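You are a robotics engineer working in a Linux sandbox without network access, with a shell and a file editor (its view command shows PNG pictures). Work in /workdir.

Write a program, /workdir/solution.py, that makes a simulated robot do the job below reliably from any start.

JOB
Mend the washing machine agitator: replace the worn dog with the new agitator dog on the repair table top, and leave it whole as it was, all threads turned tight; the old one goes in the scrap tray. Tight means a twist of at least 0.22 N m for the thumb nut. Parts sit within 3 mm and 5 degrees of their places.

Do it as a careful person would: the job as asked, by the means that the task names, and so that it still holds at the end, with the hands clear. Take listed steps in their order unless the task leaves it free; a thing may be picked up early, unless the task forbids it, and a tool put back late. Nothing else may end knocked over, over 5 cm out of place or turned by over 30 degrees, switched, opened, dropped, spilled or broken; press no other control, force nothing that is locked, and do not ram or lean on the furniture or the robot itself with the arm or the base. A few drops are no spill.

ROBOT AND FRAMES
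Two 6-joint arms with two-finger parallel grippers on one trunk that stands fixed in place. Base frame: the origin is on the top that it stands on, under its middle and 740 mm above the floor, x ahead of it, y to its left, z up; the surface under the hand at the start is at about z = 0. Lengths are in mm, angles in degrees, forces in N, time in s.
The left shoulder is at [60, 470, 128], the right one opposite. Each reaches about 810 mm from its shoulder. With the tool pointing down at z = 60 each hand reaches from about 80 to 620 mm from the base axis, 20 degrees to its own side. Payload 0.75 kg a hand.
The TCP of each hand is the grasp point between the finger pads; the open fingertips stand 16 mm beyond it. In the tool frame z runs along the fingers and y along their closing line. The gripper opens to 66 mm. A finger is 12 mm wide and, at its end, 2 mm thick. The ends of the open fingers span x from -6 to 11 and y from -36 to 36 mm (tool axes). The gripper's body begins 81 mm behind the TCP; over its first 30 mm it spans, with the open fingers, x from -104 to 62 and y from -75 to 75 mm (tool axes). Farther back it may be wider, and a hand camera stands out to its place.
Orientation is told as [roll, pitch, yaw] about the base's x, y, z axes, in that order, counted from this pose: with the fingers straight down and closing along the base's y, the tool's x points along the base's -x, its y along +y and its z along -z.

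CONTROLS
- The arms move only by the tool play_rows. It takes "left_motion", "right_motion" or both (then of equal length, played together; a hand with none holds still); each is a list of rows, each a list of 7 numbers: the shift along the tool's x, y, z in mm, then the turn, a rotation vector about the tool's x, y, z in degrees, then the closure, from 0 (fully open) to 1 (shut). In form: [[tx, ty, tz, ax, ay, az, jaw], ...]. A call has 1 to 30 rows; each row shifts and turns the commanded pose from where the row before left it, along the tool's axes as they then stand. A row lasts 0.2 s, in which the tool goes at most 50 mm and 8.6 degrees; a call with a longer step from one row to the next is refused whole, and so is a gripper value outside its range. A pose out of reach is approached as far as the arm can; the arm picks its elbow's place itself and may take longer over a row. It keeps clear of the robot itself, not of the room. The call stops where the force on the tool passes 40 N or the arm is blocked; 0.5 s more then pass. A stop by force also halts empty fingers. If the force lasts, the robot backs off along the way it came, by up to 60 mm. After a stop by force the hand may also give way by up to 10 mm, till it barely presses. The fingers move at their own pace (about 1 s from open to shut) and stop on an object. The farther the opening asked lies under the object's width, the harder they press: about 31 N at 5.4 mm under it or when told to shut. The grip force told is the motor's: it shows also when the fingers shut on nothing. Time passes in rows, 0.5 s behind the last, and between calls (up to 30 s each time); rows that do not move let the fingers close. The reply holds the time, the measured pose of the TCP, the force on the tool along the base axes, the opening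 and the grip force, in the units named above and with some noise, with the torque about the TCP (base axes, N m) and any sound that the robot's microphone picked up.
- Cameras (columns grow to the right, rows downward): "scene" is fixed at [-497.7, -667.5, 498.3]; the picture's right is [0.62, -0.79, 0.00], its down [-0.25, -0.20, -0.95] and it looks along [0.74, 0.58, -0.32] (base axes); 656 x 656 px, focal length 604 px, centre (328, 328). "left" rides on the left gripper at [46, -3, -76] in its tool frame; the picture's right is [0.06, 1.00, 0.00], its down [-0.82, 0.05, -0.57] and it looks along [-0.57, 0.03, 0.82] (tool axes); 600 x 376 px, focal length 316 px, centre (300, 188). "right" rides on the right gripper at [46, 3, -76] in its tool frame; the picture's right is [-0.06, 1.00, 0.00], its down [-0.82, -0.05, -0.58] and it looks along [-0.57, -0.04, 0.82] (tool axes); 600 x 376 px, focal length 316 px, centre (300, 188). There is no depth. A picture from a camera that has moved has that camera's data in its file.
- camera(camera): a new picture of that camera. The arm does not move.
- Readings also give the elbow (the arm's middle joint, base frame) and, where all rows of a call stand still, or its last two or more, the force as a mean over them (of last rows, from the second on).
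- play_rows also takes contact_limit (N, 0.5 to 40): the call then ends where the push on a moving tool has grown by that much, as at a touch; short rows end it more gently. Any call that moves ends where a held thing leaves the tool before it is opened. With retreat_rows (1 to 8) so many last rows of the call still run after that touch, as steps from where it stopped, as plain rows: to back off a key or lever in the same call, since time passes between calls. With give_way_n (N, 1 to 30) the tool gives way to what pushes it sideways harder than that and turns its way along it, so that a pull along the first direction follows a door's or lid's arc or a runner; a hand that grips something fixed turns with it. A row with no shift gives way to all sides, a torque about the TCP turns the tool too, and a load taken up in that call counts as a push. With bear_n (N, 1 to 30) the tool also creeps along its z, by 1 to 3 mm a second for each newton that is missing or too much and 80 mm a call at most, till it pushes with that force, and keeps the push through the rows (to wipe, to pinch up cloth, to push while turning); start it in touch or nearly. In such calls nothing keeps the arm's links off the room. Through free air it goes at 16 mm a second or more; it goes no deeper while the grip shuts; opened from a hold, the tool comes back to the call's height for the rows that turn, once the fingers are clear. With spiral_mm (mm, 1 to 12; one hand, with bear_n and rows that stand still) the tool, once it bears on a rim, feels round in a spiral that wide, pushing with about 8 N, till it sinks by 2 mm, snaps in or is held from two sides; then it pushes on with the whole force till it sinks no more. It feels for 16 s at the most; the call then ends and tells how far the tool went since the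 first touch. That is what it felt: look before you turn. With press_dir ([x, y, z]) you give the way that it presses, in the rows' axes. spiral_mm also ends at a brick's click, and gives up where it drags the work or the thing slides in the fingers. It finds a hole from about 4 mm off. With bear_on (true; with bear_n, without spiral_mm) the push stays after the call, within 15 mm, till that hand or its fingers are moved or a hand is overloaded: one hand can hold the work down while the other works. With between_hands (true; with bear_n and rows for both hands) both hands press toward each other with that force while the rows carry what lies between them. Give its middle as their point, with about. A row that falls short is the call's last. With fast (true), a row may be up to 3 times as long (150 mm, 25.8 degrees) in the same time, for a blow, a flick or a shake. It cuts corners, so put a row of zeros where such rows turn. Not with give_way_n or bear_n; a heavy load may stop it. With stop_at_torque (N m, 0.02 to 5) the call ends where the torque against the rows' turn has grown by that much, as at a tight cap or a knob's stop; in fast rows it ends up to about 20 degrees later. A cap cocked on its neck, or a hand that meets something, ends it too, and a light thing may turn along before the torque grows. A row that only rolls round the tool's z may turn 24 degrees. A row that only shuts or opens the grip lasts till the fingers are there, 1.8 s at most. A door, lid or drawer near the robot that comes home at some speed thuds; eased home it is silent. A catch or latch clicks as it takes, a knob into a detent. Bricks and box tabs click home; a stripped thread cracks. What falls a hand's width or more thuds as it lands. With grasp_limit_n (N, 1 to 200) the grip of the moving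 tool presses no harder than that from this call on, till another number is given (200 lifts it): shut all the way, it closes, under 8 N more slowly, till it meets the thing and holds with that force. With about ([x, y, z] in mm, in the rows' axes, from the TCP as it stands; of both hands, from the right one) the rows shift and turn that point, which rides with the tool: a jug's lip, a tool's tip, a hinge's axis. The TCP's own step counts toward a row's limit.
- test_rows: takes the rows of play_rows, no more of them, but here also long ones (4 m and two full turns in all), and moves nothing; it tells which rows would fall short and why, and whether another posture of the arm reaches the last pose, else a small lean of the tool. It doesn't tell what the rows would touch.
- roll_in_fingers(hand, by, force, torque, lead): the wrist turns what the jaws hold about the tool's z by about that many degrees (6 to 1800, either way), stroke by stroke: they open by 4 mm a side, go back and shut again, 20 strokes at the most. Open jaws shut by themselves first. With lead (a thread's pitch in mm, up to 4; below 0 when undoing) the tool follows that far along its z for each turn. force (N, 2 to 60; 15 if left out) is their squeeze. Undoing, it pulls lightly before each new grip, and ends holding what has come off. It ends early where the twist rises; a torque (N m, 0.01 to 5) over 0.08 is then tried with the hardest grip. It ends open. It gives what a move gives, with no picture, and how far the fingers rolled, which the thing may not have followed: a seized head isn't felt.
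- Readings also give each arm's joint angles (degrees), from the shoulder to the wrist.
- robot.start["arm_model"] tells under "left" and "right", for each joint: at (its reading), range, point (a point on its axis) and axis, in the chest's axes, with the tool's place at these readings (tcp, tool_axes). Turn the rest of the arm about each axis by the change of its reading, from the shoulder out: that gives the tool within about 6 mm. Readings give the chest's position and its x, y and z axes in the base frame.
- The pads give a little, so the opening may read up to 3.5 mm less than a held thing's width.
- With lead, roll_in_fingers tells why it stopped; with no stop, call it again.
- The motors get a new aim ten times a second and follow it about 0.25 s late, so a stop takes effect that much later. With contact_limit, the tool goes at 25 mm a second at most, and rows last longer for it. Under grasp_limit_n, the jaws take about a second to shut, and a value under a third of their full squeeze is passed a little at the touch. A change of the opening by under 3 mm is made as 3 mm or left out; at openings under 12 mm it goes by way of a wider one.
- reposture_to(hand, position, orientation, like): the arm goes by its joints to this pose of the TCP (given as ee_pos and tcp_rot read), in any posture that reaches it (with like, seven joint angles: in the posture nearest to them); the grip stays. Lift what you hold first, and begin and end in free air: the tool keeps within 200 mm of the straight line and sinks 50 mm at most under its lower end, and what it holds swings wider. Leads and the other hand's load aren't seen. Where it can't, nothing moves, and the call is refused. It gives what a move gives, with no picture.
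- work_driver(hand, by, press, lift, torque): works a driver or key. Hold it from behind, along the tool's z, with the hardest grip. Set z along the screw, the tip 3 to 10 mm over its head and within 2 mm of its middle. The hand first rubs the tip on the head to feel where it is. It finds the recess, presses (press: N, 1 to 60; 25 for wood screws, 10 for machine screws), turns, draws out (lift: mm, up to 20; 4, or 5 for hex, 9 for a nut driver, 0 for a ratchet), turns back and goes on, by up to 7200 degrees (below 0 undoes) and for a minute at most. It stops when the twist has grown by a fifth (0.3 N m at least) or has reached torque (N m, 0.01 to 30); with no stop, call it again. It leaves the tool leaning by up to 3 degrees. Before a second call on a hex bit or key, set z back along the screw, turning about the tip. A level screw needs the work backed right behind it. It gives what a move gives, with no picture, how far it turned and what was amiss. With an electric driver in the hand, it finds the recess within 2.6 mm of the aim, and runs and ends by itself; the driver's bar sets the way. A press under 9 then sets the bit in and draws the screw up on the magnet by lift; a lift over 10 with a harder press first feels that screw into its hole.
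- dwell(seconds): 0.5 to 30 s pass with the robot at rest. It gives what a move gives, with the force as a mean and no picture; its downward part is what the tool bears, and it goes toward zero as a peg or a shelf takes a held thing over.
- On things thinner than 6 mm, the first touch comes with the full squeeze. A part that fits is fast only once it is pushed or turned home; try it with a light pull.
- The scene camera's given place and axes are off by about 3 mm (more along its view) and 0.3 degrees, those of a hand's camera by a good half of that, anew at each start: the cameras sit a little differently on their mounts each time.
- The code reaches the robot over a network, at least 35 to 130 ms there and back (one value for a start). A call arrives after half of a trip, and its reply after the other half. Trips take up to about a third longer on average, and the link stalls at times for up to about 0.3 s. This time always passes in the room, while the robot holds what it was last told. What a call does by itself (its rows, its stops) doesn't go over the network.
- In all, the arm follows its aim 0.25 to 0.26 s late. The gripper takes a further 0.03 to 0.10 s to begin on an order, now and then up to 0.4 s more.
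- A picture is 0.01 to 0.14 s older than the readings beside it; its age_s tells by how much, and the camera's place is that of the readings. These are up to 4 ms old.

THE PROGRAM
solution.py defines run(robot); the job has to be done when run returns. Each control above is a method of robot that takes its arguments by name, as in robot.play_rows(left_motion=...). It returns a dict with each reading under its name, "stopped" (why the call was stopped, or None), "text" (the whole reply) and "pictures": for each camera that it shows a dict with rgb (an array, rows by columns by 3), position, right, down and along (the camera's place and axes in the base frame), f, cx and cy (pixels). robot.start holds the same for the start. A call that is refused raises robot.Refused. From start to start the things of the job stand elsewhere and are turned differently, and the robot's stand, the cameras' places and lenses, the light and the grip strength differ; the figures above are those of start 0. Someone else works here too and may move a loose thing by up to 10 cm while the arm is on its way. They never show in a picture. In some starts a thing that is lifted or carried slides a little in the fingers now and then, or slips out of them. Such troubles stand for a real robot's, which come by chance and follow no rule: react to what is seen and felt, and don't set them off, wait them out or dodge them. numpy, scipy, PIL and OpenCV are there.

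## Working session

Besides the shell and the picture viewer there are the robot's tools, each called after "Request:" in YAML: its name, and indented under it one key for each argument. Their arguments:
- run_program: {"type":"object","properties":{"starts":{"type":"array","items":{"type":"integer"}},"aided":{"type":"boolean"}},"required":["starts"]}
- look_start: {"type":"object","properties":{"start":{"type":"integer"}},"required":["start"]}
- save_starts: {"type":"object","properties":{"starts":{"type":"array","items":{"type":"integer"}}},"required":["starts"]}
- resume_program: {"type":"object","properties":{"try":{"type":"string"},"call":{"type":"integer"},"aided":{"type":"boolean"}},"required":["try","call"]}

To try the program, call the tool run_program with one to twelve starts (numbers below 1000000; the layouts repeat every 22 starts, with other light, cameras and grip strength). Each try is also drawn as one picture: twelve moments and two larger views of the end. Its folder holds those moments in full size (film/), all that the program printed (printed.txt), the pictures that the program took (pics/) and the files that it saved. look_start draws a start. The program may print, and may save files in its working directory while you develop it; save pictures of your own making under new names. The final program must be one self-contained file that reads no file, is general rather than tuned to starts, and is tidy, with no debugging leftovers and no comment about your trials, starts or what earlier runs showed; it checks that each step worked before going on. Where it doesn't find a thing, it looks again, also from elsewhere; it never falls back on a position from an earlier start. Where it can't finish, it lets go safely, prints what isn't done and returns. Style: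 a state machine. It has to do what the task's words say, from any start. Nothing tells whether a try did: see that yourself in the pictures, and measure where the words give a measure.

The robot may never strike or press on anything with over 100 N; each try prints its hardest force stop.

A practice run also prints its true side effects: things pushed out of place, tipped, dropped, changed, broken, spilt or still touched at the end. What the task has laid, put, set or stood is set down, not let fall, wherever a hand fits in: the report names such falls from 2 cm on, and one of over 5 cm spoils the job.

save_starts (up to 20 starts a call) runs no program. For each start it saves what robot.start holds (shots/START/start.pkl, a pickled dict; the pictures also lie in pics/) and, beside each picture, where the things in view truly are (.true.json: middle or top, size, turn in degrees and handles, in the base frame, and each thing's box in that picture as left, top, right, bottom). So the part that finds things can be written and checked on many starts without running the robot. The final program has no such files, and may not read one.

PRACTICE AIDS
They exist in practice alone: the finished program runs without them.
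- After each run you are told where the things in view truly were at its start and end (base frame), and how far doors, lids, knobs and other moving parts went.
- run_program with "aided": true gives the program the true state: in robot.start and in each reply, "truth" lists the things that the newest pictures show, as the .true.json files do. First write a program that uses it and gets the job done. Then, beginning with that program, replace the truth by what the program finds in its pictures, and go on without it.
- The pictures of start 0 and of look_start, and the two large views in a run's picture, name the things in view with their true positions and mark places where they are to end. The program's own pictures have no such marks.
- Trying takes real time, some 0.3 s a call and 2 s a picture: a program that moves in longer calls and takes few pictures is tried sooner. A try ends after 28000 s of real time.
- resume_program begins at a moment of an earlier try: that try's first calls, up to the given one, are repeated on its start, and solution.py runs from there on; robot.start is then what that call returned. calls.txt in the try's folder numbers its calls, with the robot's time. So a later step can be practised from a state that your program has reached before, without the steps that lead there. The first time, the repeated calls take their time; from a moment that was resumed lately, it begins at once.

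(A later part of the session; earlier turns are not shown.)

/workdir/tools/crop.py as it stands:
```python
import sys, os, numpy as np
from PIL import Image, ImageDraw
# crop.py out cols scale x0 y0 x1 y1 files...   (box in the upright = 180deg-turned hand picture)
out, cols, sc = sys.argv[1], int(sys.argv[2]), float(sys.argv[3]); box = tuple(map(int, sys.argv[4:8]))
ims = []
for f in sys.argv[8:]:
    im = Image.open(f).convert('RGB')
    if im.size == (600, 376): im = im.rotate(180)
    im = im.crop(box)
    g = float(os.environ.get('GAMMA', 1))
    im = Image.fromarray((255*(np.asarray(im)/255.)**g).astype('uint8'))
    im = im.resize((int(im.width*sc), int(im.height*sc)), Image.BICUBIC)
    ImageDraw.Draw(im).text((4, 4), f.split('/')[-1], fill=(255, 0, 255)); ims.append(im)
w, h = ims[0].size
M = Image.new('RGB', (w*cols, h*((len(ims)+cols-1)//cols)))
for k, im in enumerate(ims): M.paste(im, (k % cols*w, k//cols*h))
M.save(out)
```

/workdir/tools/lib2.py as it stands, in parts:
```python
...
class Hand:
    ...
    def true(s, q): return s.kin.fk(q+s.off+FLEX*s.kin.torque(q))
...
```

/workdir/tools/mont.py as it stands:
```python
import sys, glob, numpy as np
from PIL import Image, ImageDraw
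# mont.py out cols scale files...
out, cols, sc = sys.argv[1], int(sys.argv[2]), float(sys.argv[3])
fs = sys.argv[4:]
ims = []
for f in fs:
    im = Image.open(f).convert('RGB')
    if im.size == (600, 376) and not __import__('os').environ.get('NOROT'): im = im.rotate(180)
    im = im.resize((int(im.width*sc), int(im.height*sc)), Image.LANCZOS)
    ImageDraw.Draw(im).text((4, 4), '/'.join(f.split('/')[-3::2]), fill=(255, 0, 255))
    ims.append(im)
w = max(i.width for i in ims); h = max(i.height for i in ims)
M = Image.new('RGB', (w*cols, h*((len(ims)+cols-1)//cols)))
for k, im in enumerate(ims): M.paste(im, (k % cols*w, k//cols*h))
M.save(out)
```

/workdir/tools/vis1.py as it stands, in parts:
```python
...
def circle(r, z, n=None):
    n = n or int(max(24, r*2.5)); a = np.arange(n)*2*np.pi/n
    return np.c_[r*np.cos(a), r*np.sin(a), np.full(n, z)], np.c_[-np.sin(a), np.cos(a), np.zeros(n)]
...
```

```bash
cd /workdir && cut -c1-200 runs/014_start0/out.txt; python tools/mont.py tmp/m.png 3 0.9 runs/014_start0/pics/*right.png
```

```text
t=452.4 [200.1 -99.1 192.4] [ 0.3 -0.2 60.1] err [-1.85 -0.1   2.4 ] dq [ 0.12 -0.33 -0.02  0.24  0.14 -0.03] dir [-1 -1  1  0 -1  0] F [1.5 6.2 2.1] [-0.09, 0.06, -0.09] gap 65.9 0.1 
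t=454.6 [ 200.5 -100.1  161.3] [ 0.1 -0.2 60.2] err [-1.46 -1.13  1.34] dq [ 0.11 -0.46  0.35  0.06 -0.07 -0.13] dir [-1  1  1 -1 -1  0] F [-0.5  1.2  1.8] [-0.06, 0.09, -0.06] gap 65.9 0.0 
t=455.8 [201.3 -99.4 159.2] [ 0.1 -0.1 60.2] err [-0.68 -0.44 -0.76] dq [ 0.03 -0.14  0.34  0.08 -0.28 -0.21] dir [-1  1 -1 -1  1  1] F [-2.5 -5.4 -0.3] [0.03, 0.06, 0.03] gap 65.9 0.0 
t=457.6 [201.7 -98.9 159.2] [-0.  -0.1 60.1] grip F [-3.2 -5.1 -0.3] [0.1, 0.04, 0.07] gap 46.2 31.4 
t=460.5 [202.  -98.1 194.8] [-0.   0.4 60. ] err [ 0.05  0.95 -5.23] dq [ 0.01  0.53  0.29  0.06 -0.39 -0.01] dir [-1 -1 -1 -1  1  1] F [-0.6  0.2 -4.4] [0.07, 0.02, 0.06] gap 46.2 30.9 
    agitator base [203.0, -99.0, 105.0] [220.0, 220.0, 210.0] -101.0 0 [0.0, 210.0]
    auger sleeve [204.0, -98.0, 144.0] [124.0, 124.0, 96.0] -101.0 0 [95.0, 192.0]
t=465.0 [ 203.4 -101.4  327.5] [-0.3 -0.2 59.6] err [ 1.45 -2.4   2.5 ] dq [-0.17 -0.34 -0.03 -0.32  0.17  0.08] dir [-1  1 -1 -1  1  1] F [-4.  -7.3 -6.7] [0.05, -0.01, 0.11] gap 46.2 31.1 
    agitator base [203.0, -99.0, 105.0] [220.0, 220.0, 210.0] -101.0 0 [0.0, 210.0]
    agitator dog [39.0, -170.0, 11.0] [16.0, 18.0, 22.0] 13.0 0 [0.0, 22.0]
    auger sleeve [205.0, -102.0, 276.0] [124.0, 124.0, 96.0] -101.0 0 [228.0, 325.0]
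t=467.7 [ 148.6 -278.7  324.5] [ 0.1 -0.  60.3] err [-1.36  1.35 -0.52] dq [ 0.43  0.08  0.05  0.06 -0.13  0.19] dir [-1 -1  1  1  1 -1] F [0.9 3.7 1.6] [0.03, -0.03, -0.1] gap 46.2 31.0 
t=470.1 [ 151.8 -281.7  117.7] [-0.   0.1 60.4] err [ 1.81 -1.64  2.69] dq [-0.6  -0.29 -0.34 -0.05  0.74 -0.96] dir [-1  1  1 -1 -1 -1] F [-0.5  0.5  1.2] [-0.05, 0.11, -0.06] gap 46.2 30.5 
    auger sleeve [152.0, -281.0, 67.0] [124.0, 124.0, 96.0] -101.0 0 [18.0, 115.0]
t=472.6 [ 148.6 -279.    99.1] [ 0.1  0.1 59.7] err [-1.41  1.03  0.15] dq [ 0.36  0.11 -0.12  0.12  0.08  0.57] dir [ 1  1  1  1 -1  1] F [-0.1 -1.   9.6] [-0.29, -0.2, -0.06] gap 46.2 31.0 
t=474.9 [ 148.4 -278.9   99.2] [ 0.2  0.1 59.8] grip F [-0.5 -1.1 -0.2] [-0.01, -0.03, -0.04] gap 65.9 0.0 
t=476.5 [ 149.9 -281.2  159.1] [-0.2 -0.2 59.9] err [-0.11 -1.23 -0.88] dq [ 0.07 -0.34  0.41 -0.2  -0.26  0.26] dir [-1 -1 -1 -1  1 -1] F [-1.2  1.1 -2.3] [0.04, -0.02, -0.07] gap 65.9 0.1 
    auger sleeve [149.0, -278.0, 48.0] [124.0, 124.0, 96.0] -101.0 0 [0.0, 96.0]
t=478.4 [ 151.2 -279.9  270.7] [ 0.1  0.1 60.1] err [1.22 0.15 0.67] dq [-0.4   0.2  -0.27  0.12  0.16 -0.49] dir [-1  1 -1  1  1 -1] F [-1.7 -2.  -4.1] [0.01, -0.07, -0.02] gap 65.9 0.1 
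t=480.6 [ 189.4 -120.6  241. ] [-0.  -0.1 60. ] err [-0.13  0.05  0.95] dq [ 0.04 -0.04 -0.13 -0.03  0.1   0.02] dir [ 1  1 -1 -1 -1  1] F [-1.5 -6.2 -2.7] [0.01, 0.05, 0.05] gap 65.9 0.1 
    agitator base [203.0, -99.0, 105.0] [220.0, 220.0, 210.0] -101.0 0 [0.0, 210.0]
    dog carrier [203.0, -99.0, 113.0] [77.0, 77.0, 11.0] -101.0 0 [107.0, 118.0]
    agitator dog [197.0, -126.0, 123.0] [16.0, 18.0, 22.0] -101.0 0 [112.0, 134.0]
    agitator dog [230.0, -104.0, 123.0] [16.0, 18.0, 22.0] -11.0 0 [112.0, 134.0]
    agitator dog [207.0, -71.0, 123.0] [16.0, 18.0, 22.0] 79.0 0 [112.0, 134.0]
    agitator dog [39.0, -170.0, 11.0] [16.0, 18.0, 22.0] 13.0 0 [0.0, 22.0]
    worn dog [175.0, -94.0, 123.0] [16.0, 18.0, 22.0] 169.0 0 [112.0, 134.0]
t=482.3 [ 184.1 -128.5  173.2] [-0.1  0.1 60.1] err [-0.35  0.77 -1.81] dq [ 0.13  0.26  0.03 -0.07 -0.15  0.03] dir [ 1 -1  1 -1 -1  1] F [2.8 5.7 1.4] [-0.06, 0.06, 0.05] gap 65.9 0.0 
t=484.1 [ 188.6 -122.   241.6] [-0.  -0.4 60. ] err [-0.91 -1.36  1.58] dq [ 0.1  -0.54  0.37 -0.09 -0.19  0.08] dir [-1  1 -1  1  1 -1] F [-2.3 -5.8 -3.5] [0.07, -0.07, -0.08] gap 65.9 0.1 
t=487.1 [ 214.2 -119.8  239.3] [  0.4  -0.  119.9] err [-0.28  0.84 -0.7 ] dq [-0.05  0.35 -0.32  0.27  0.3   0.05] dir [-1  1 -1  1  1 -1] F [-3.1 -4.5 -3.3] [0.07, 0.04, -0.02] gap 65.9 0.0 
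    agitator base [203.0, -99.0, 105.0] [220.0, 220.0, 210.0] -101.0 0 [0.0, 210.0]
    dog carrier [203.0, -99.0, 113.0] [77.0, 77.0, 11.0] -101.0 0 [107.0, 118.0]
    agitator dog [197.0, -126.0, 123.0] [16.0, 18.0, 22.0] -101.0 0 [112.0, 134.0]
    agitator dog [230.0, -104.0, 123.0] [16.0, 18.0, 22.0] -11.0 0 [112.0, 134.0]
    agitator dog [207.0, -71.0, 123.0] [16.0, 18.0, 22.0] 79.0 0 [112.0, 134.0]
    agitator dog [39.0, -170.0, 11.0] [16.0, 18.0, 22.0] 13.0 0 [0.0, 22.0]
    worn dog [175.0, -94.0, 123.0] [16.0, 18.0, 22.0] 169.0 0 [112.0, 134.0]
t=488.8 [ 220.7 -129.6  173.9] [  0.3   0.2 120.1] err [ 1.17 -0.31 -1.06] dq [-0.19  0.33 -0.22  0.02  0.29 -0.3 ] dir [-1 -1  1 -1 -1 -1] F [1.8 5.8 0.9] [-0.07, 0.06, -0.08] gap 65.9 0.0 
t=490.5 [ 214.2 -121.1  240.9] [ -0.5  -0.1 119.8] err [-0.25 -0.44  0.87] dq [ 0.12 -0.39  0.34 -0.21 -0.38  0.28] dir [ 1  1 -1 -1  1  1] F [-1.1 -6.3 -3.7] [0.07, -0.01, 0.1] gap 65.9 0.1 
t=493.8 [225.9 -99.3 239.2] [  -0.2   -0.3 -179.7] err [-1.05 -0.31 -0.82] dq [-0.05 -0.21  0.44  0.34 -0.29 -0.32] dir [-1  1 -1  1  1 -1] F [-2.8 -5.5 -3.6] [0.03, -0.07, -0.11] gap 65.9 0.0 
    agitator base [203.0, -99.0, 105.0] [220.0, 220.0, 210.0] -101.0 0 [0.0, 210.0]
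    dog carrier [203.0, -99.0, 113.0] [77.0, 77.0, 11.0] -101.0 0 [107.0, 118.0]
    agitator dog [197.0, -126.0, 123.0] [16.0, 18.0, 22.0] -101.0 0 [112.0, 134.0]
    agitator dog [230.0, -104.0, 123.0] [16.0, 18.0, 22.0] -11.0 0 [112.0, 134.0]
    agitator dog [207.0, -71.0, 123.0] [16.0, 18.0, 22.0] 79.0 0 [112.0, 134.0]
    agitator dog [39.0, -170.0, 11.0] [16.0, 18.0, 22.0] 13.0 0 [0.0, 22.0]
    worn dog [175.0, -94.0, 123.0] [16.0, 18.0, 22.0] 169.0 0 [112.0, 134.0]
t=495.5 [239.7 -98.9 175.6] [ -0.1   0.2 179.9] err [2.75 0.13 0.61] dq [-0.26  0.13 -0.3  -0.17  0.01 -0.11] dir [-1  1  1 -1 -1 -1] F [-0.2 -0.3  2.7] [-0.03, 0.07, -0.03] gap 65.9 0.1 
t=497.2 [226.4 -98.9 238.6] [  0.4  -0.1 179.6] err [-0.56  0.1  -1.42] dq [ 0.11  0.24 -0.05 -0.06  0.21  0.5 ] dir [ 1 -1 -1  1  1  1] F [ 1.5 -0.6 -2.9] [0.0, -0.04, 0.08] gap 65.9 0.0 
t=504.9 [176.1 -97.7 238.2] [ 0.  -0.2  0.2] err [-0.84  1.34 -1.77] dq [ 0.27  0.13  0.17 -0.17 -0.38  0.04] dir [ 1 -1  1 -1 -1  1] F [2.7 6.  2.9] [-0.06, 0.08, 0.06] gap 65.9 0.0 
    agitator base [203.0, -99.0, 105.0] [220.0, 220.0, 210.0] -101.0 0 [0.0, 210.0]
    dog carrier [203.0, -99.0, 113.0] [77.0, 77.0, 11.0] -101.0 0 [107.0, 118.0]
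    agitator dog [197.0, -126.0, 123.0] [16.0, 18.0, 22.0] -101.0 0 [112.0, 134.0]
    agitator dog [230.0, -104.0, 123.0] [16.0, 18.0, 22.0] -11.0 0 [112.0, 134.0]
    agitator dog [207.0, -71.0, 123.0] [16.0, 18.0, 22.0] 79.0 0 [112.0, 134.0]
    agitator dog [39.0, -170.0, 11.0] [16.0, 18.0, 22.0] 13.0 0 [0.0, 22.0]
    worn dog [175.0, -94.0, 123.0] [16.0, 18.0, 22.0] 169.0 0 [112.0, 134.0]
t=506.6 [164.7 -99.4 176.3] [-0.   0.  -0.2] err [-2.25 -0.4   1.34] dq [ 0.29 -0.2  -0.    0.03  0.24  0.48] dir [ 1  1  1  1 -1  1] F [0.2 1.2 1.8] [-0.06, -0.01, 0.09] gap 65.9 0.1 
t=508.3 [ 178.1 -100.1  240.7] [0.1 0.2 0.1] err [ 1.13 -1.04  0.71] dq [-0.33 -0.16  0.07  0.23  0.03 -0.42] dir [-1  1 -1  1  1 -1] F [-2.2 -5.  -3.1] [0.05, -0.05, -0.09] gap 65.9 0.1 
t=511.5 [190.  -77.1 240.8] [  0.2  -0.1 -59.7] err [0.52 0.21 0.79] dq [ 0.04  0.05 -0.22 -0.22  0.11 -0.26] dir [-1  1 -1 -1  1  1] F [-2.6 -6.8 -2.9] [0.07, 0.01, 0.09] gap 65.9 0.1 
    agitator base [203.0, -99.0, 105.0] [220.0, 220.0, 210.0] -101.0 0 [0.0, 210.0]
    dog carrier [203.0, -99.0, 113.0] [77.0, 77.0, 11.0] -101.0 0 [107.0, 118.0]
    agitator dog [197.0, -126.0, 123.0] [16.0, 18.0, 22.0] -101.0 0 [112.0, 134.0]
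    agitator dog [230.0, -104.0, 123.0] [16.0, 18.0, 22.0] -11.0 0 [112.0, 134.0]
    agitator dog [207.0, -71.0, 123.0] [16.0, 18.0, 22.0] 79.0 0 [112.0, 134.0]
    agitator dog [39.0, -170.0, 11.0] [16.0, 18.0, 22.0] 13.0 0 [0.0, 22.0]
    worn dog [175.0, -94.0, 123.0] [16.0, 18.0, 22.0] 169.0 0 [112.0, 134.0]
t=513.2 [184.5 -68.2 174.8] [  0.2   0.  -60. ] err [ 0.04  0.49 -0.22] dq [ 0.07 -0.    0.05 -0.13 -0.19  0.12] dir [ 1  1  1  1 -1  1] F [0.9 0.  2.1] [-0.05, 0.0, 0.07] gap 65.9 0.1 
t=514.9 [191.2 -77.  238.3] [ -0.4   0.  -60.3] err [ 1.72  0.39 -1.65] dq [-0.34  0.38 -0.21  0.27  0.13  0.01] dir [-1 -1 -1  1  1 -1] F [-0.4 -0.1 -2.6] [0.04, -0.03, -0.02] gap 65.9 0.1 
```

View /workdir/tmp/m.png

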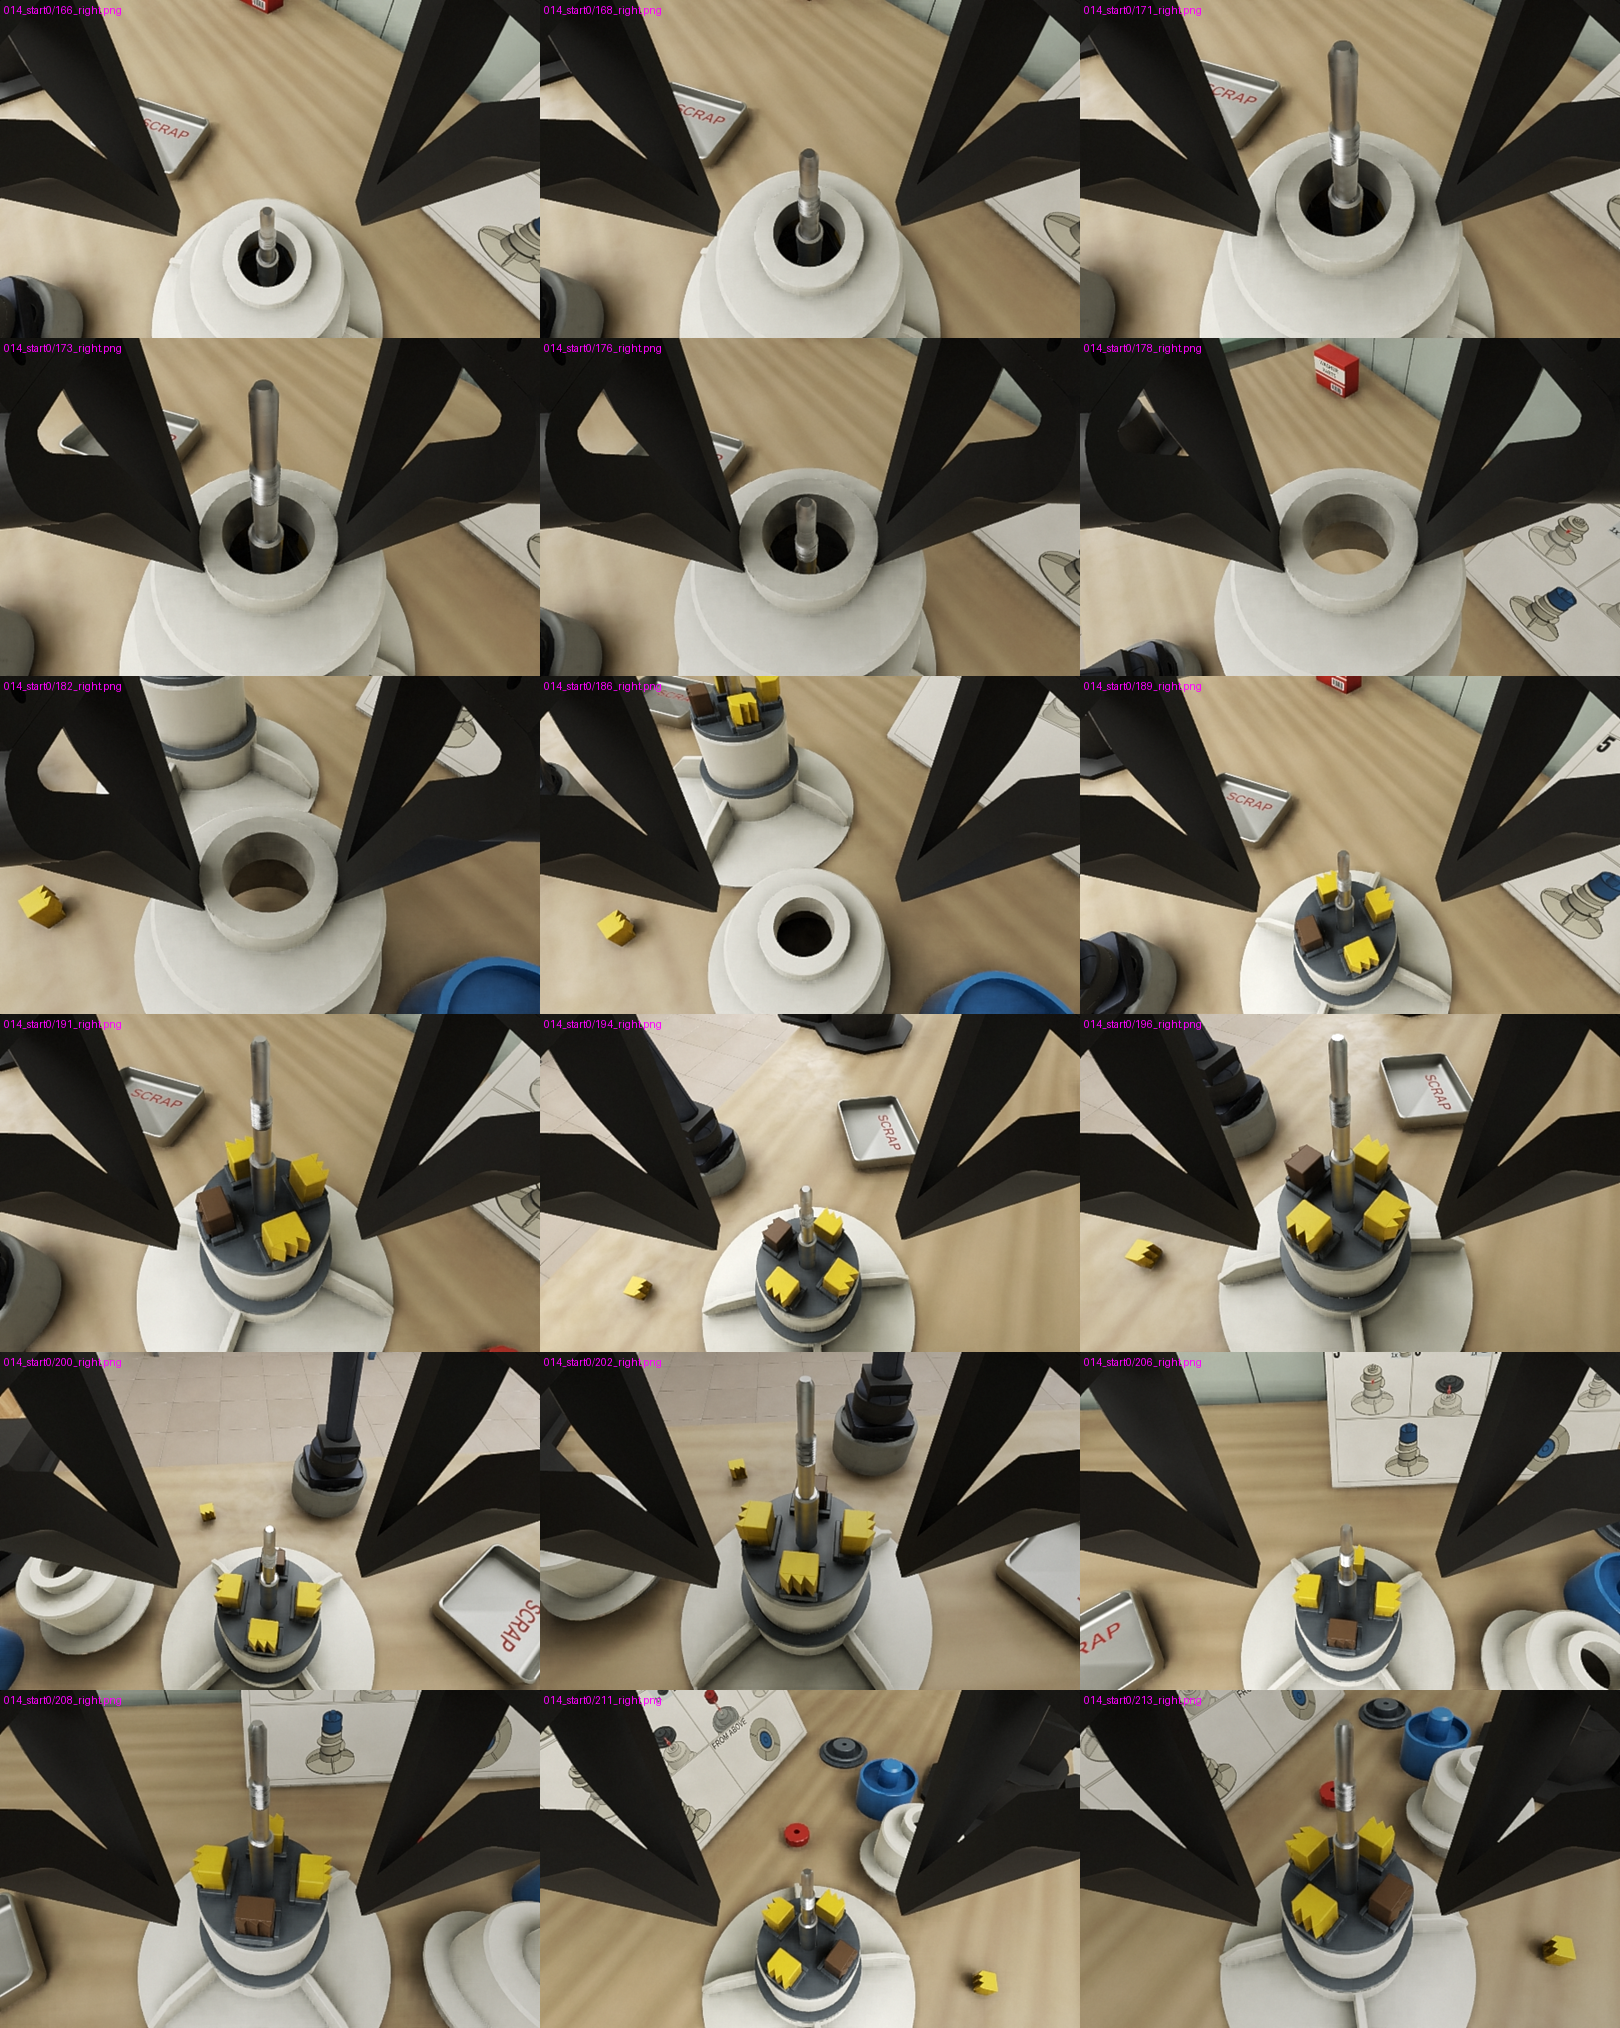

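```bash
cd /workdir && GAMMA=0.7 python tools/crop.py tmp/m.png 3 3.2 200 110 400 300 runs/014_start0/pics/{191,196,202,208,213,189}_right.png; tail -2 runs/014_start0/calls.txt
```

```text
184 513.3 s camera
185 514.9 s play_rows
```

View /workdir/tmp/m.png

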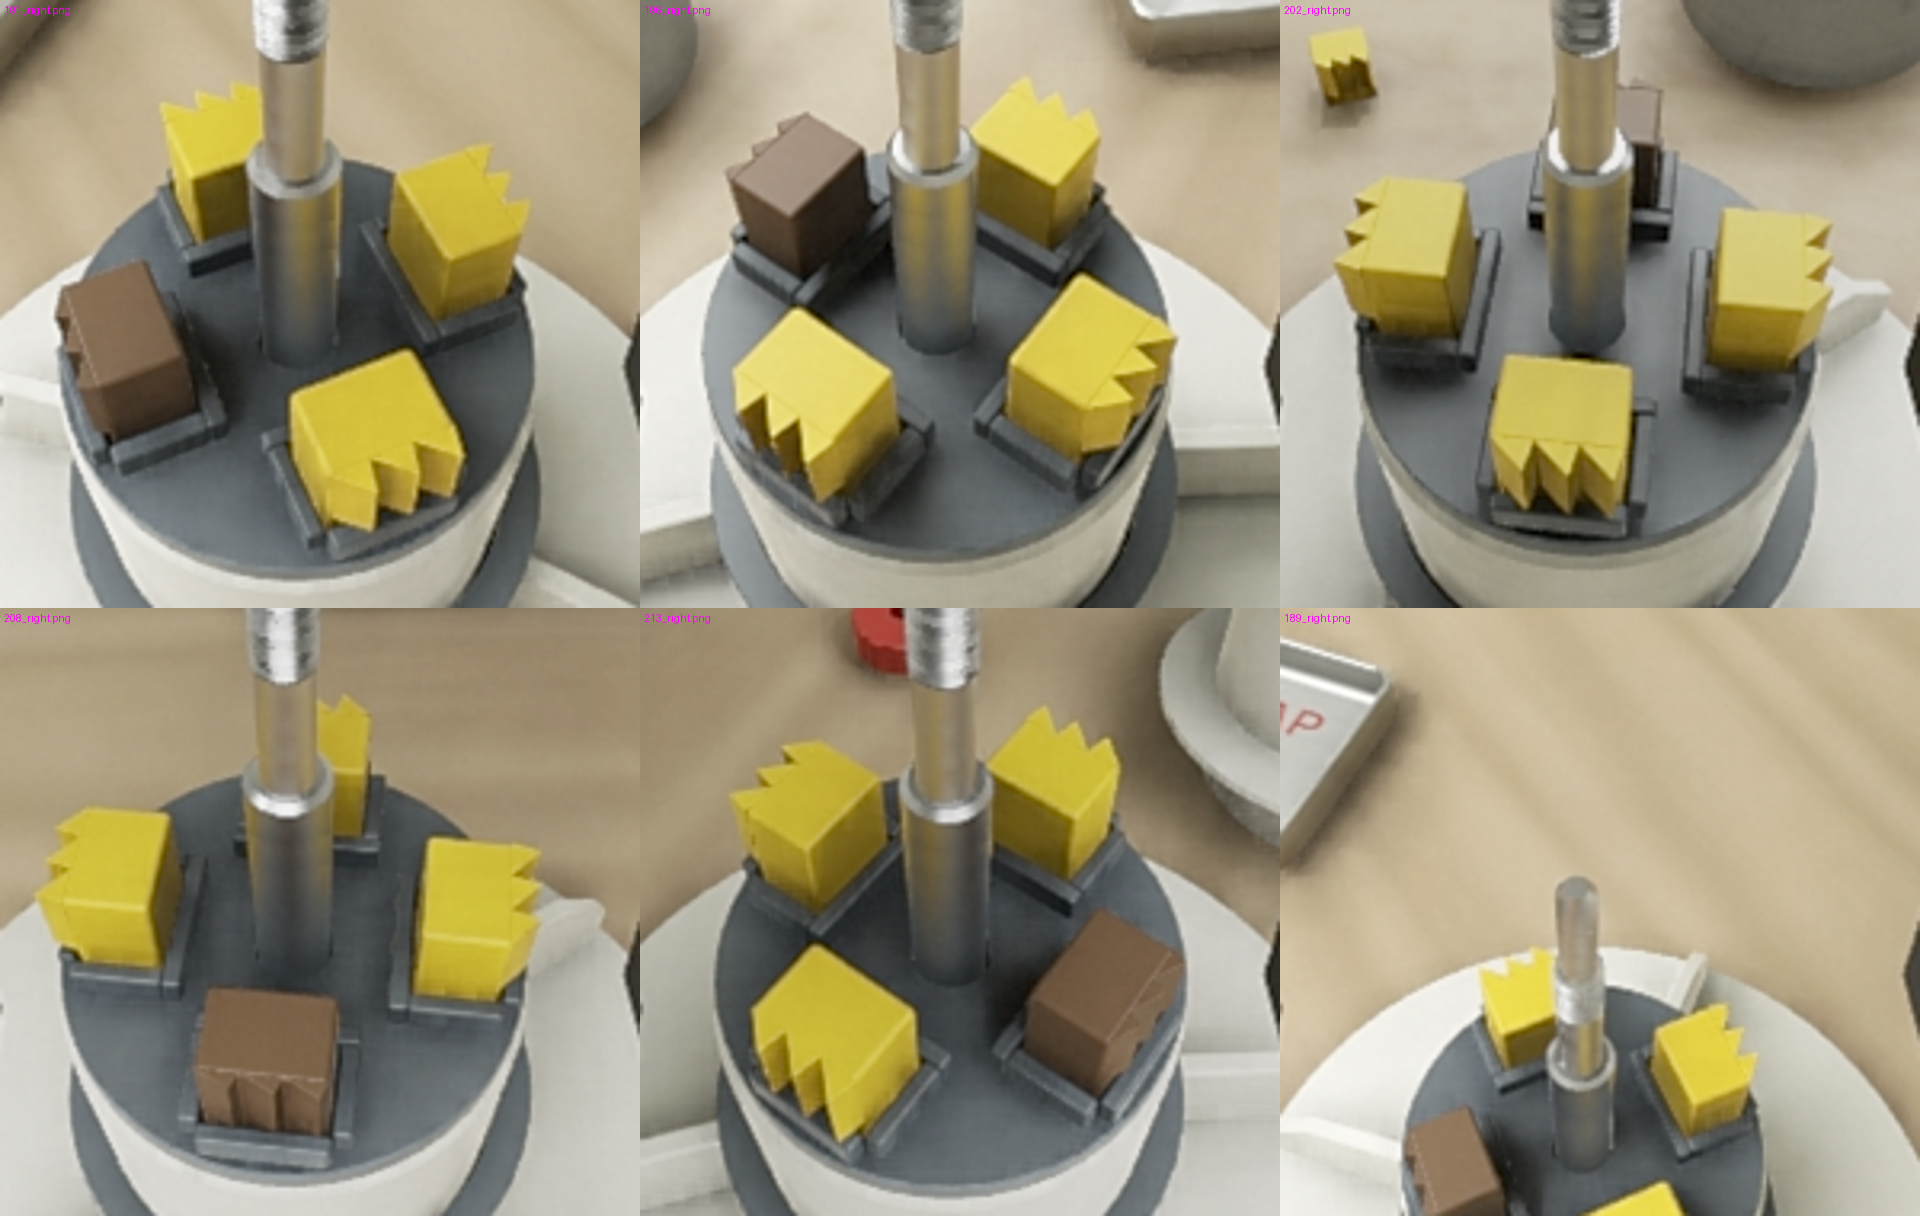

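```bash
cd /workdir && cat > tmp/maps.py <<'E'
import json, glob, numpy as np, cv2
ims=[]
L={}
for s in range(22):
    th={}
    for c in ['scene','left','right']:
        for o in json.load(open(f'shots/{s}/pics/000_{c}.true.json'))['things']: th[o['name']]=o
    L[s]=th
    im=np.full((330,480,3),255,'uint8'); k=0.3
    P=lambda x,y:(int(240-y*k),int(290-x*k))
    for sy in (1,-1):
        cv2.circle(im,P(60,470*sy),int(100*k),(90,90,90),-1)
        a=np.radians(np.linspace(-62,75.5,40)); 
        pts=[P(60,470*sy)]+[P(60+590*np.cos(t),470*sy-sy*590*np.sin(t)) for t in a]
        cv2.polylines(im,[np.array(pts)],True,(200,200,200))
        pts=[P(60+460*np.cos(t),470*sy-sy*460*np.sin(t)) for t in a]
        cv2.polylines(im,[np.array(pts)],False,(200,230,200))
    cv2.circle(im,P(0,0),int(45*k),(90,90,90),-1)
    for n,col in [('agitator base',(200,100,0)),('agitator dog',(0,180,220)),('scrap tray',(120,120,120)),('scrap',(120,120,120)),('leaflet',(0,150,0)),('washer parts box',(0,0,220))]:
        if n not in th: continue
        o=th[n]; c=o.get('centre') or o.get('top'); 
        if n=='agitator base': cv2.circle(im,P(*c[:2]),int(110*k),col,2); continue
        w,h=o['size'][:2]; t=np.radians(o['yaw']); R=np.array([[np.cos(t),-np.sin(t)],[np.sin(t),np.cos(t)]])
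        pts=[P(*(np.array(c[:2])+R@np.array([a*w/2,b*h/2]))) for a,b in[(1,1),(1,-1),(-1,-1),(-1,1)]]
        cv2.polylines(im,[np.array(pts)],True,col,2)
    cv2.putText(im,str(s),(5,20),0,0.7,(0,0,0),2); cv2.rectangle(im,(0,0),(479,329),(0,0,0)); ims.append(im)
    print(s, {n:(o.get('centre') or o.get('top'))[:2]+[o['yaw']] for n,o in th.items() if n in('agitator base','agitator dog','scrap tray','leaflet','washer parts box')}, [n for n in th if n not in('agitator base','agitator dog','scrap tray','leaflet','washer parts box','scrap','thrust ring','auger sleeve','retainer plate','softener cup')])
ims+= [ims[0]*0]*2
cv2.imwrite('tmp/m.png',np.vstack([np.hstack(ims[i:i+4]) for i in range(0,24,4)]))
E
python tmp/maps.py | sed "s/agitator //g; s/washer parts //; s/\.0//g; s/'//g"
```

```text
0 {base: [199, -99, -104], dog: [39, -170, 13], leaflet: [507, -301, -91], box: [530, 420, -78]} []
1 {base: [142, 231, -90], scrap tray: [253, 484, -64], leaflet: [411, -129, -75]} []
2 {base: [86, -255, -90], dog: [237, -472, 92], leaflet: [395, -541, -80], box: [480, 320, -78]} []
3 {base: [103, 222, -113], dog: [271, -76, -169], leaflet: [420, -197, -97], scrap tray: [260, 537, -111]} []
4 {base: [131, -230, -128], leaflet: [441, -528, -92], box: [530, 320, -78]} []
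5 {base: [107, -213, -58], dog: [270, -486, -122], leaflet: [440, -599, -90], box: [530, 320, -78]} []
6 {base: [249, 17, -87], dog: [158, -273, 50], leaflet: [409, -355, -90], scrap tray: [371, 261, -129]} []
7 {base: [203, 244, -55], dog: [212, -98, 154], scrap tray: [270, 486, -80], leaflet: [429, -154, -98]} []
8 {base: [166, 186, -106], dog: [140, 11, 71], scrap tray: [364, 425, -63]} []
9 {base: [197, -115, -95], dog: [200, -362, -146], leaflet: [443, -407, -87], box: [530, 420, -78], scrap tray: [212, 225, -107]} []
10 {base: [204, 224, -54], dog: [171, -53, -124], scrap tray: [279, 531, -90]} []
11 {base: [77, 231, -143], dog: [217, -67, 102], scrap tray: [239, 477, -87], leaflet: [472, -136, -73]} []
12 {base: [195, 7, -106], dog: [235, -280, 149], scrap tray: [313, 289, -83], leaflet: [448, -371, -91]} []
13 {base: [131, -220, -118], dog: [240, -414, -165], leaflet: [412, -406, -85], box: [530, 320, -78]} []
14 {base: [91, 212, -125], dog: [161, -62, -134], leaflet: [362, -219, -104], scrap tray: [229, 458, -96]} []
15 {base: [216, -103, -117], dog: [240, -401, 45], leaflet: [390, -488, -95], box: [530, 420, -78], scrap tray: [166, 227, -113]} []
16 {base: [150, 235, -68], dog: [176, -31, 168], scrap tray: [288, 500, -128], leaflet: [392, -224, -75]} []
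17 {base: [83, 201, -91], dog: [178, -128, 33], scrap tray: [226, 537, -78], leaflet: [416, -114, -75]} []
18 {base: [211, -142, -57], dog: [19, -205, 105], leaflet: [525, -411, -87], box: [530, 420, -78]} []
19 {base: [194, -45, -94], dog: [209, -341, 10], leaflet: [482, -334, -102], box: [530, 420, -78], scrap tray: [154, 279, -119]} []
20 {base: [152, 211, -109], dog: [279, -5, -3], scrap tray: [264, 472, -110], leaflet: [446, 10, -80]} []
21 {base: [36, -238, -86], dog: [224, -323, -166], leaflet: [435, -354, -88], box: [480, 370, -78]} []
```

View /workdir/tmp/m.png

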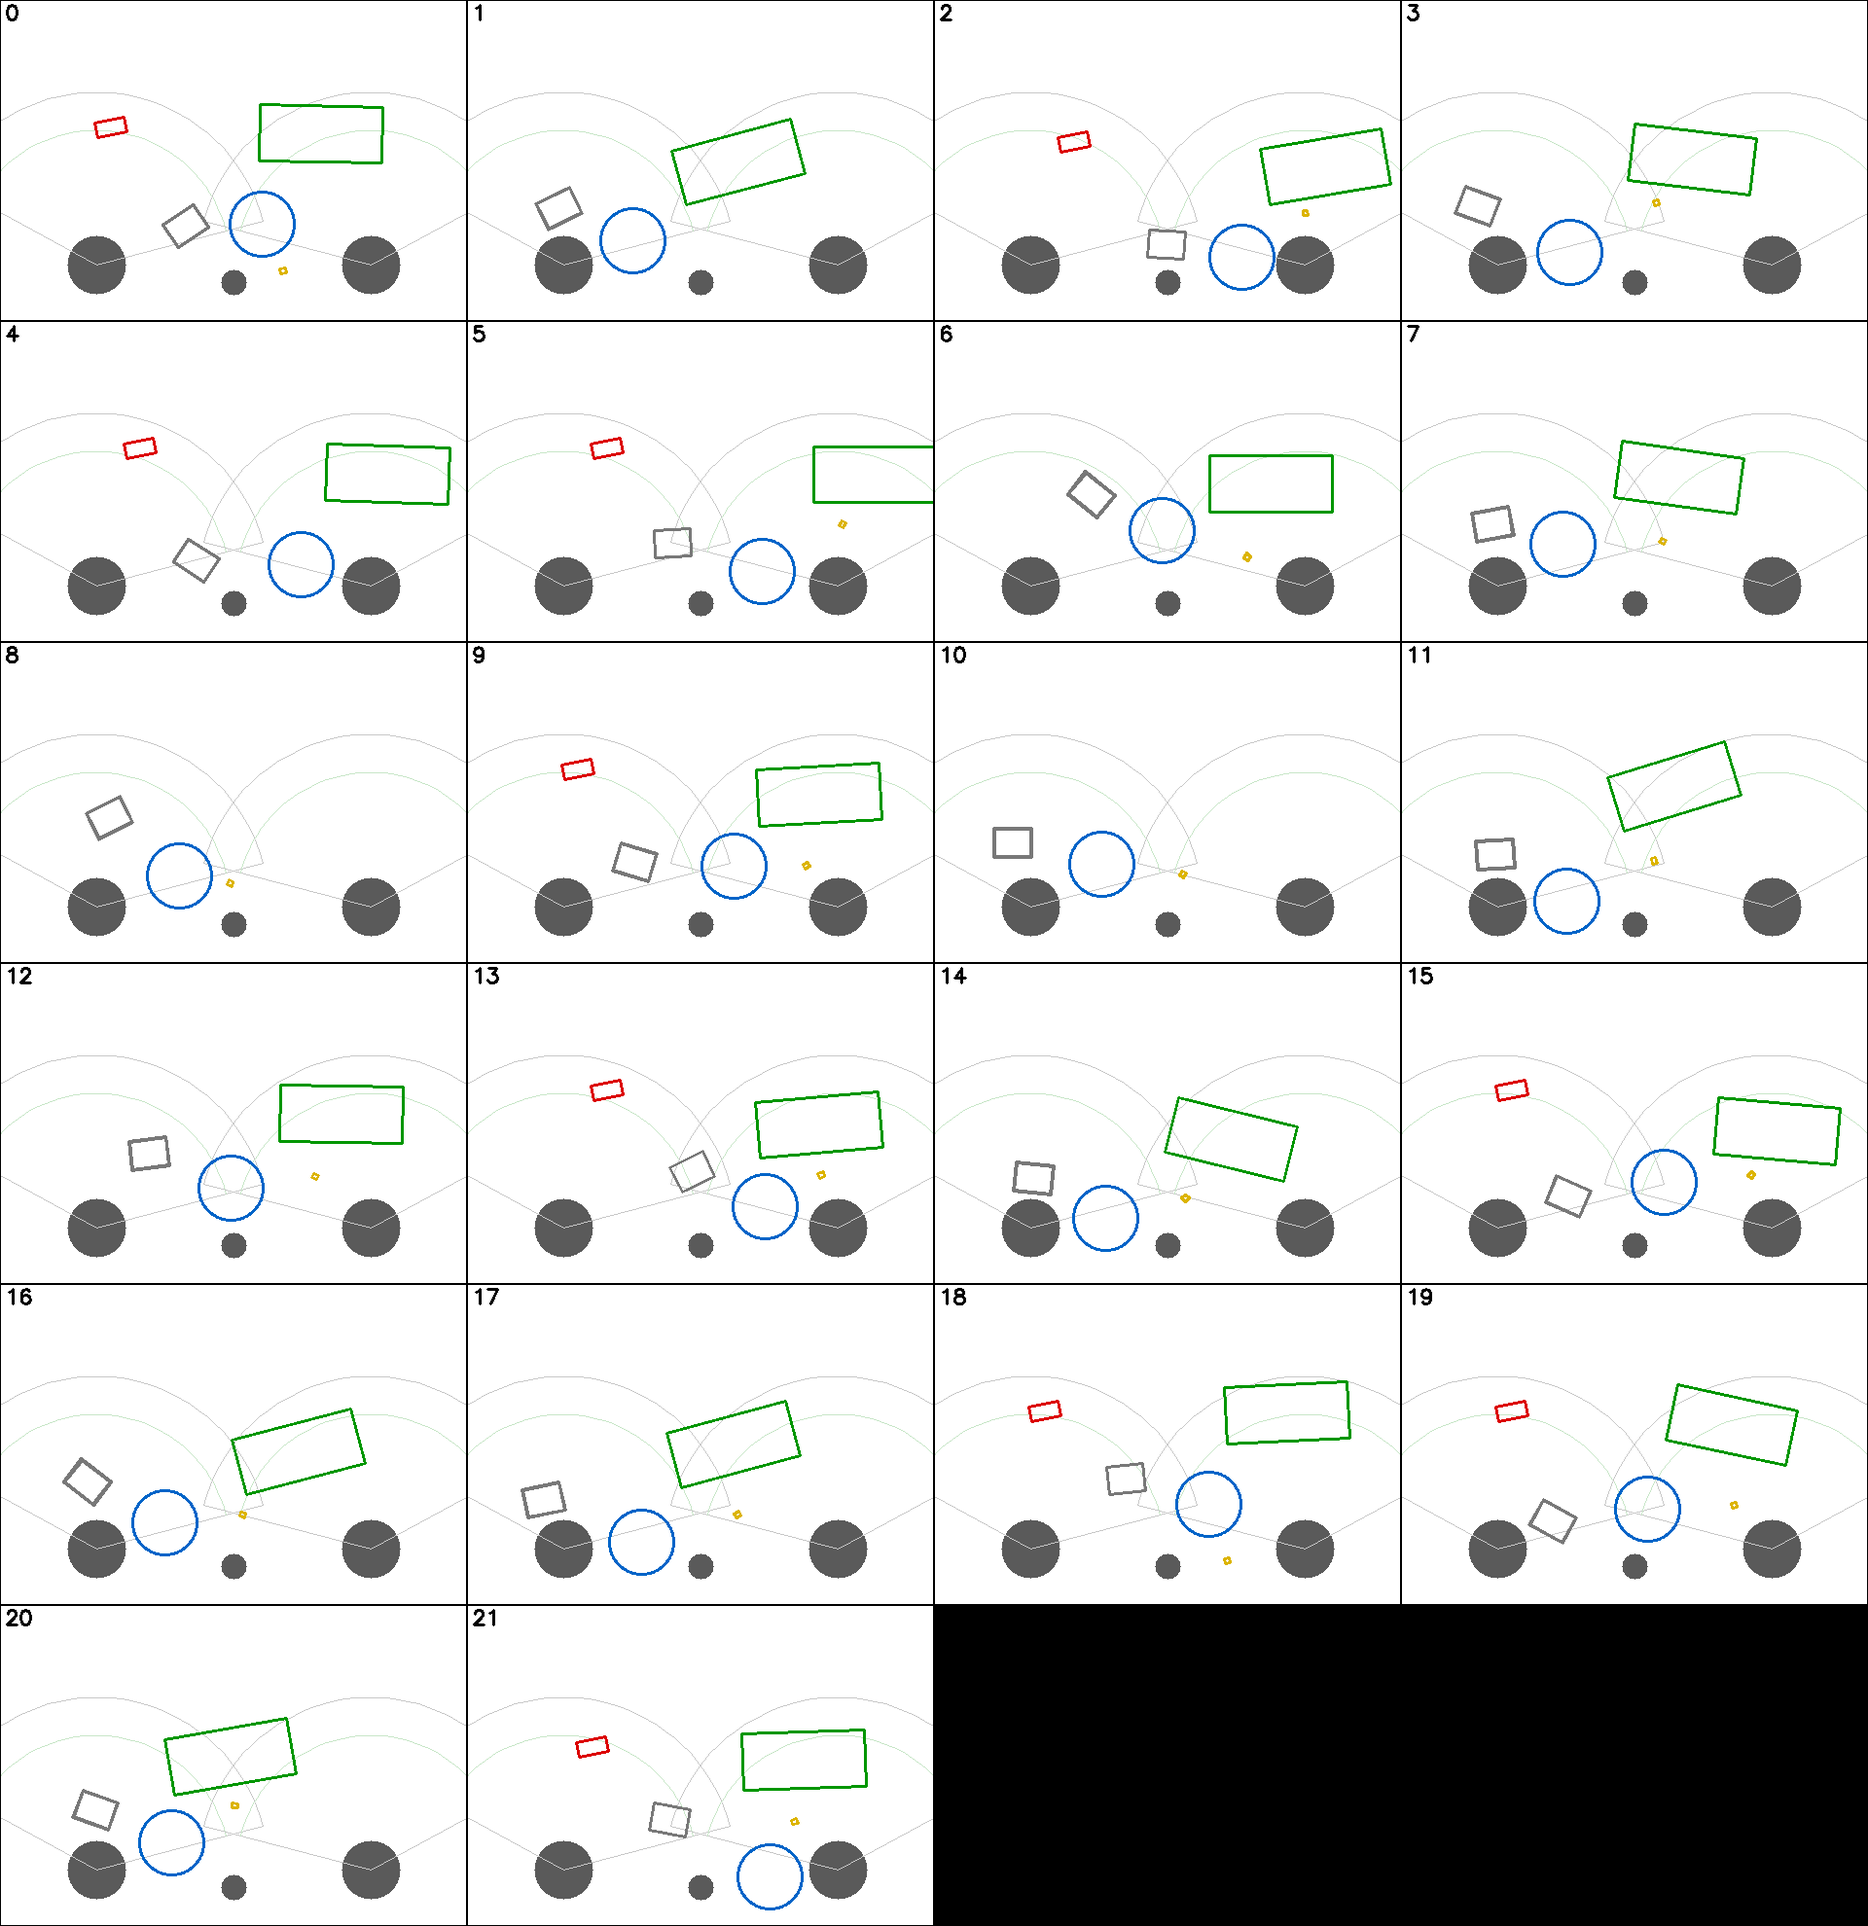

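```bash
cd /workdir && ls runs/014_start0/film runs/014_start0/pics | head -50 | tr '\n' ' '; python tools/mont.py tmp/m.png 3 1 runs/014_start0/pics/*scene.png shots/{2,13,14,17,21}/pics/000_scene.png
```

```text
runs/014_start0/film: 00_393s.png 01_413s.png 02_413s.png 03_437s.png 04_437s.png 05_461s.png 06_461s.png 07_465s.png 08_465s.png 09_491s.png 10_491s.png 11_515s.png  runs/014_start0/pics: 166_right.json 166_right.png 168_right.json 168_right.png 171_right.json 171_right.png 173_right.json 173_right.png 176_right.json 176_right.png 178_right.json 178_right.png 179_scene.json 179_scene.png 182_right.json 182_right.png 186_right.json 186_right.png 189_right.json 189_right.png 191_right.json 191_right.png 194_right.json 194_right.png 196_right.json 196_right.png 200_right.json 200_right.png 202_right.json 202_right.png 206_right.json 206_right.png 208_right.json 208_right.png 211_right.json 
```

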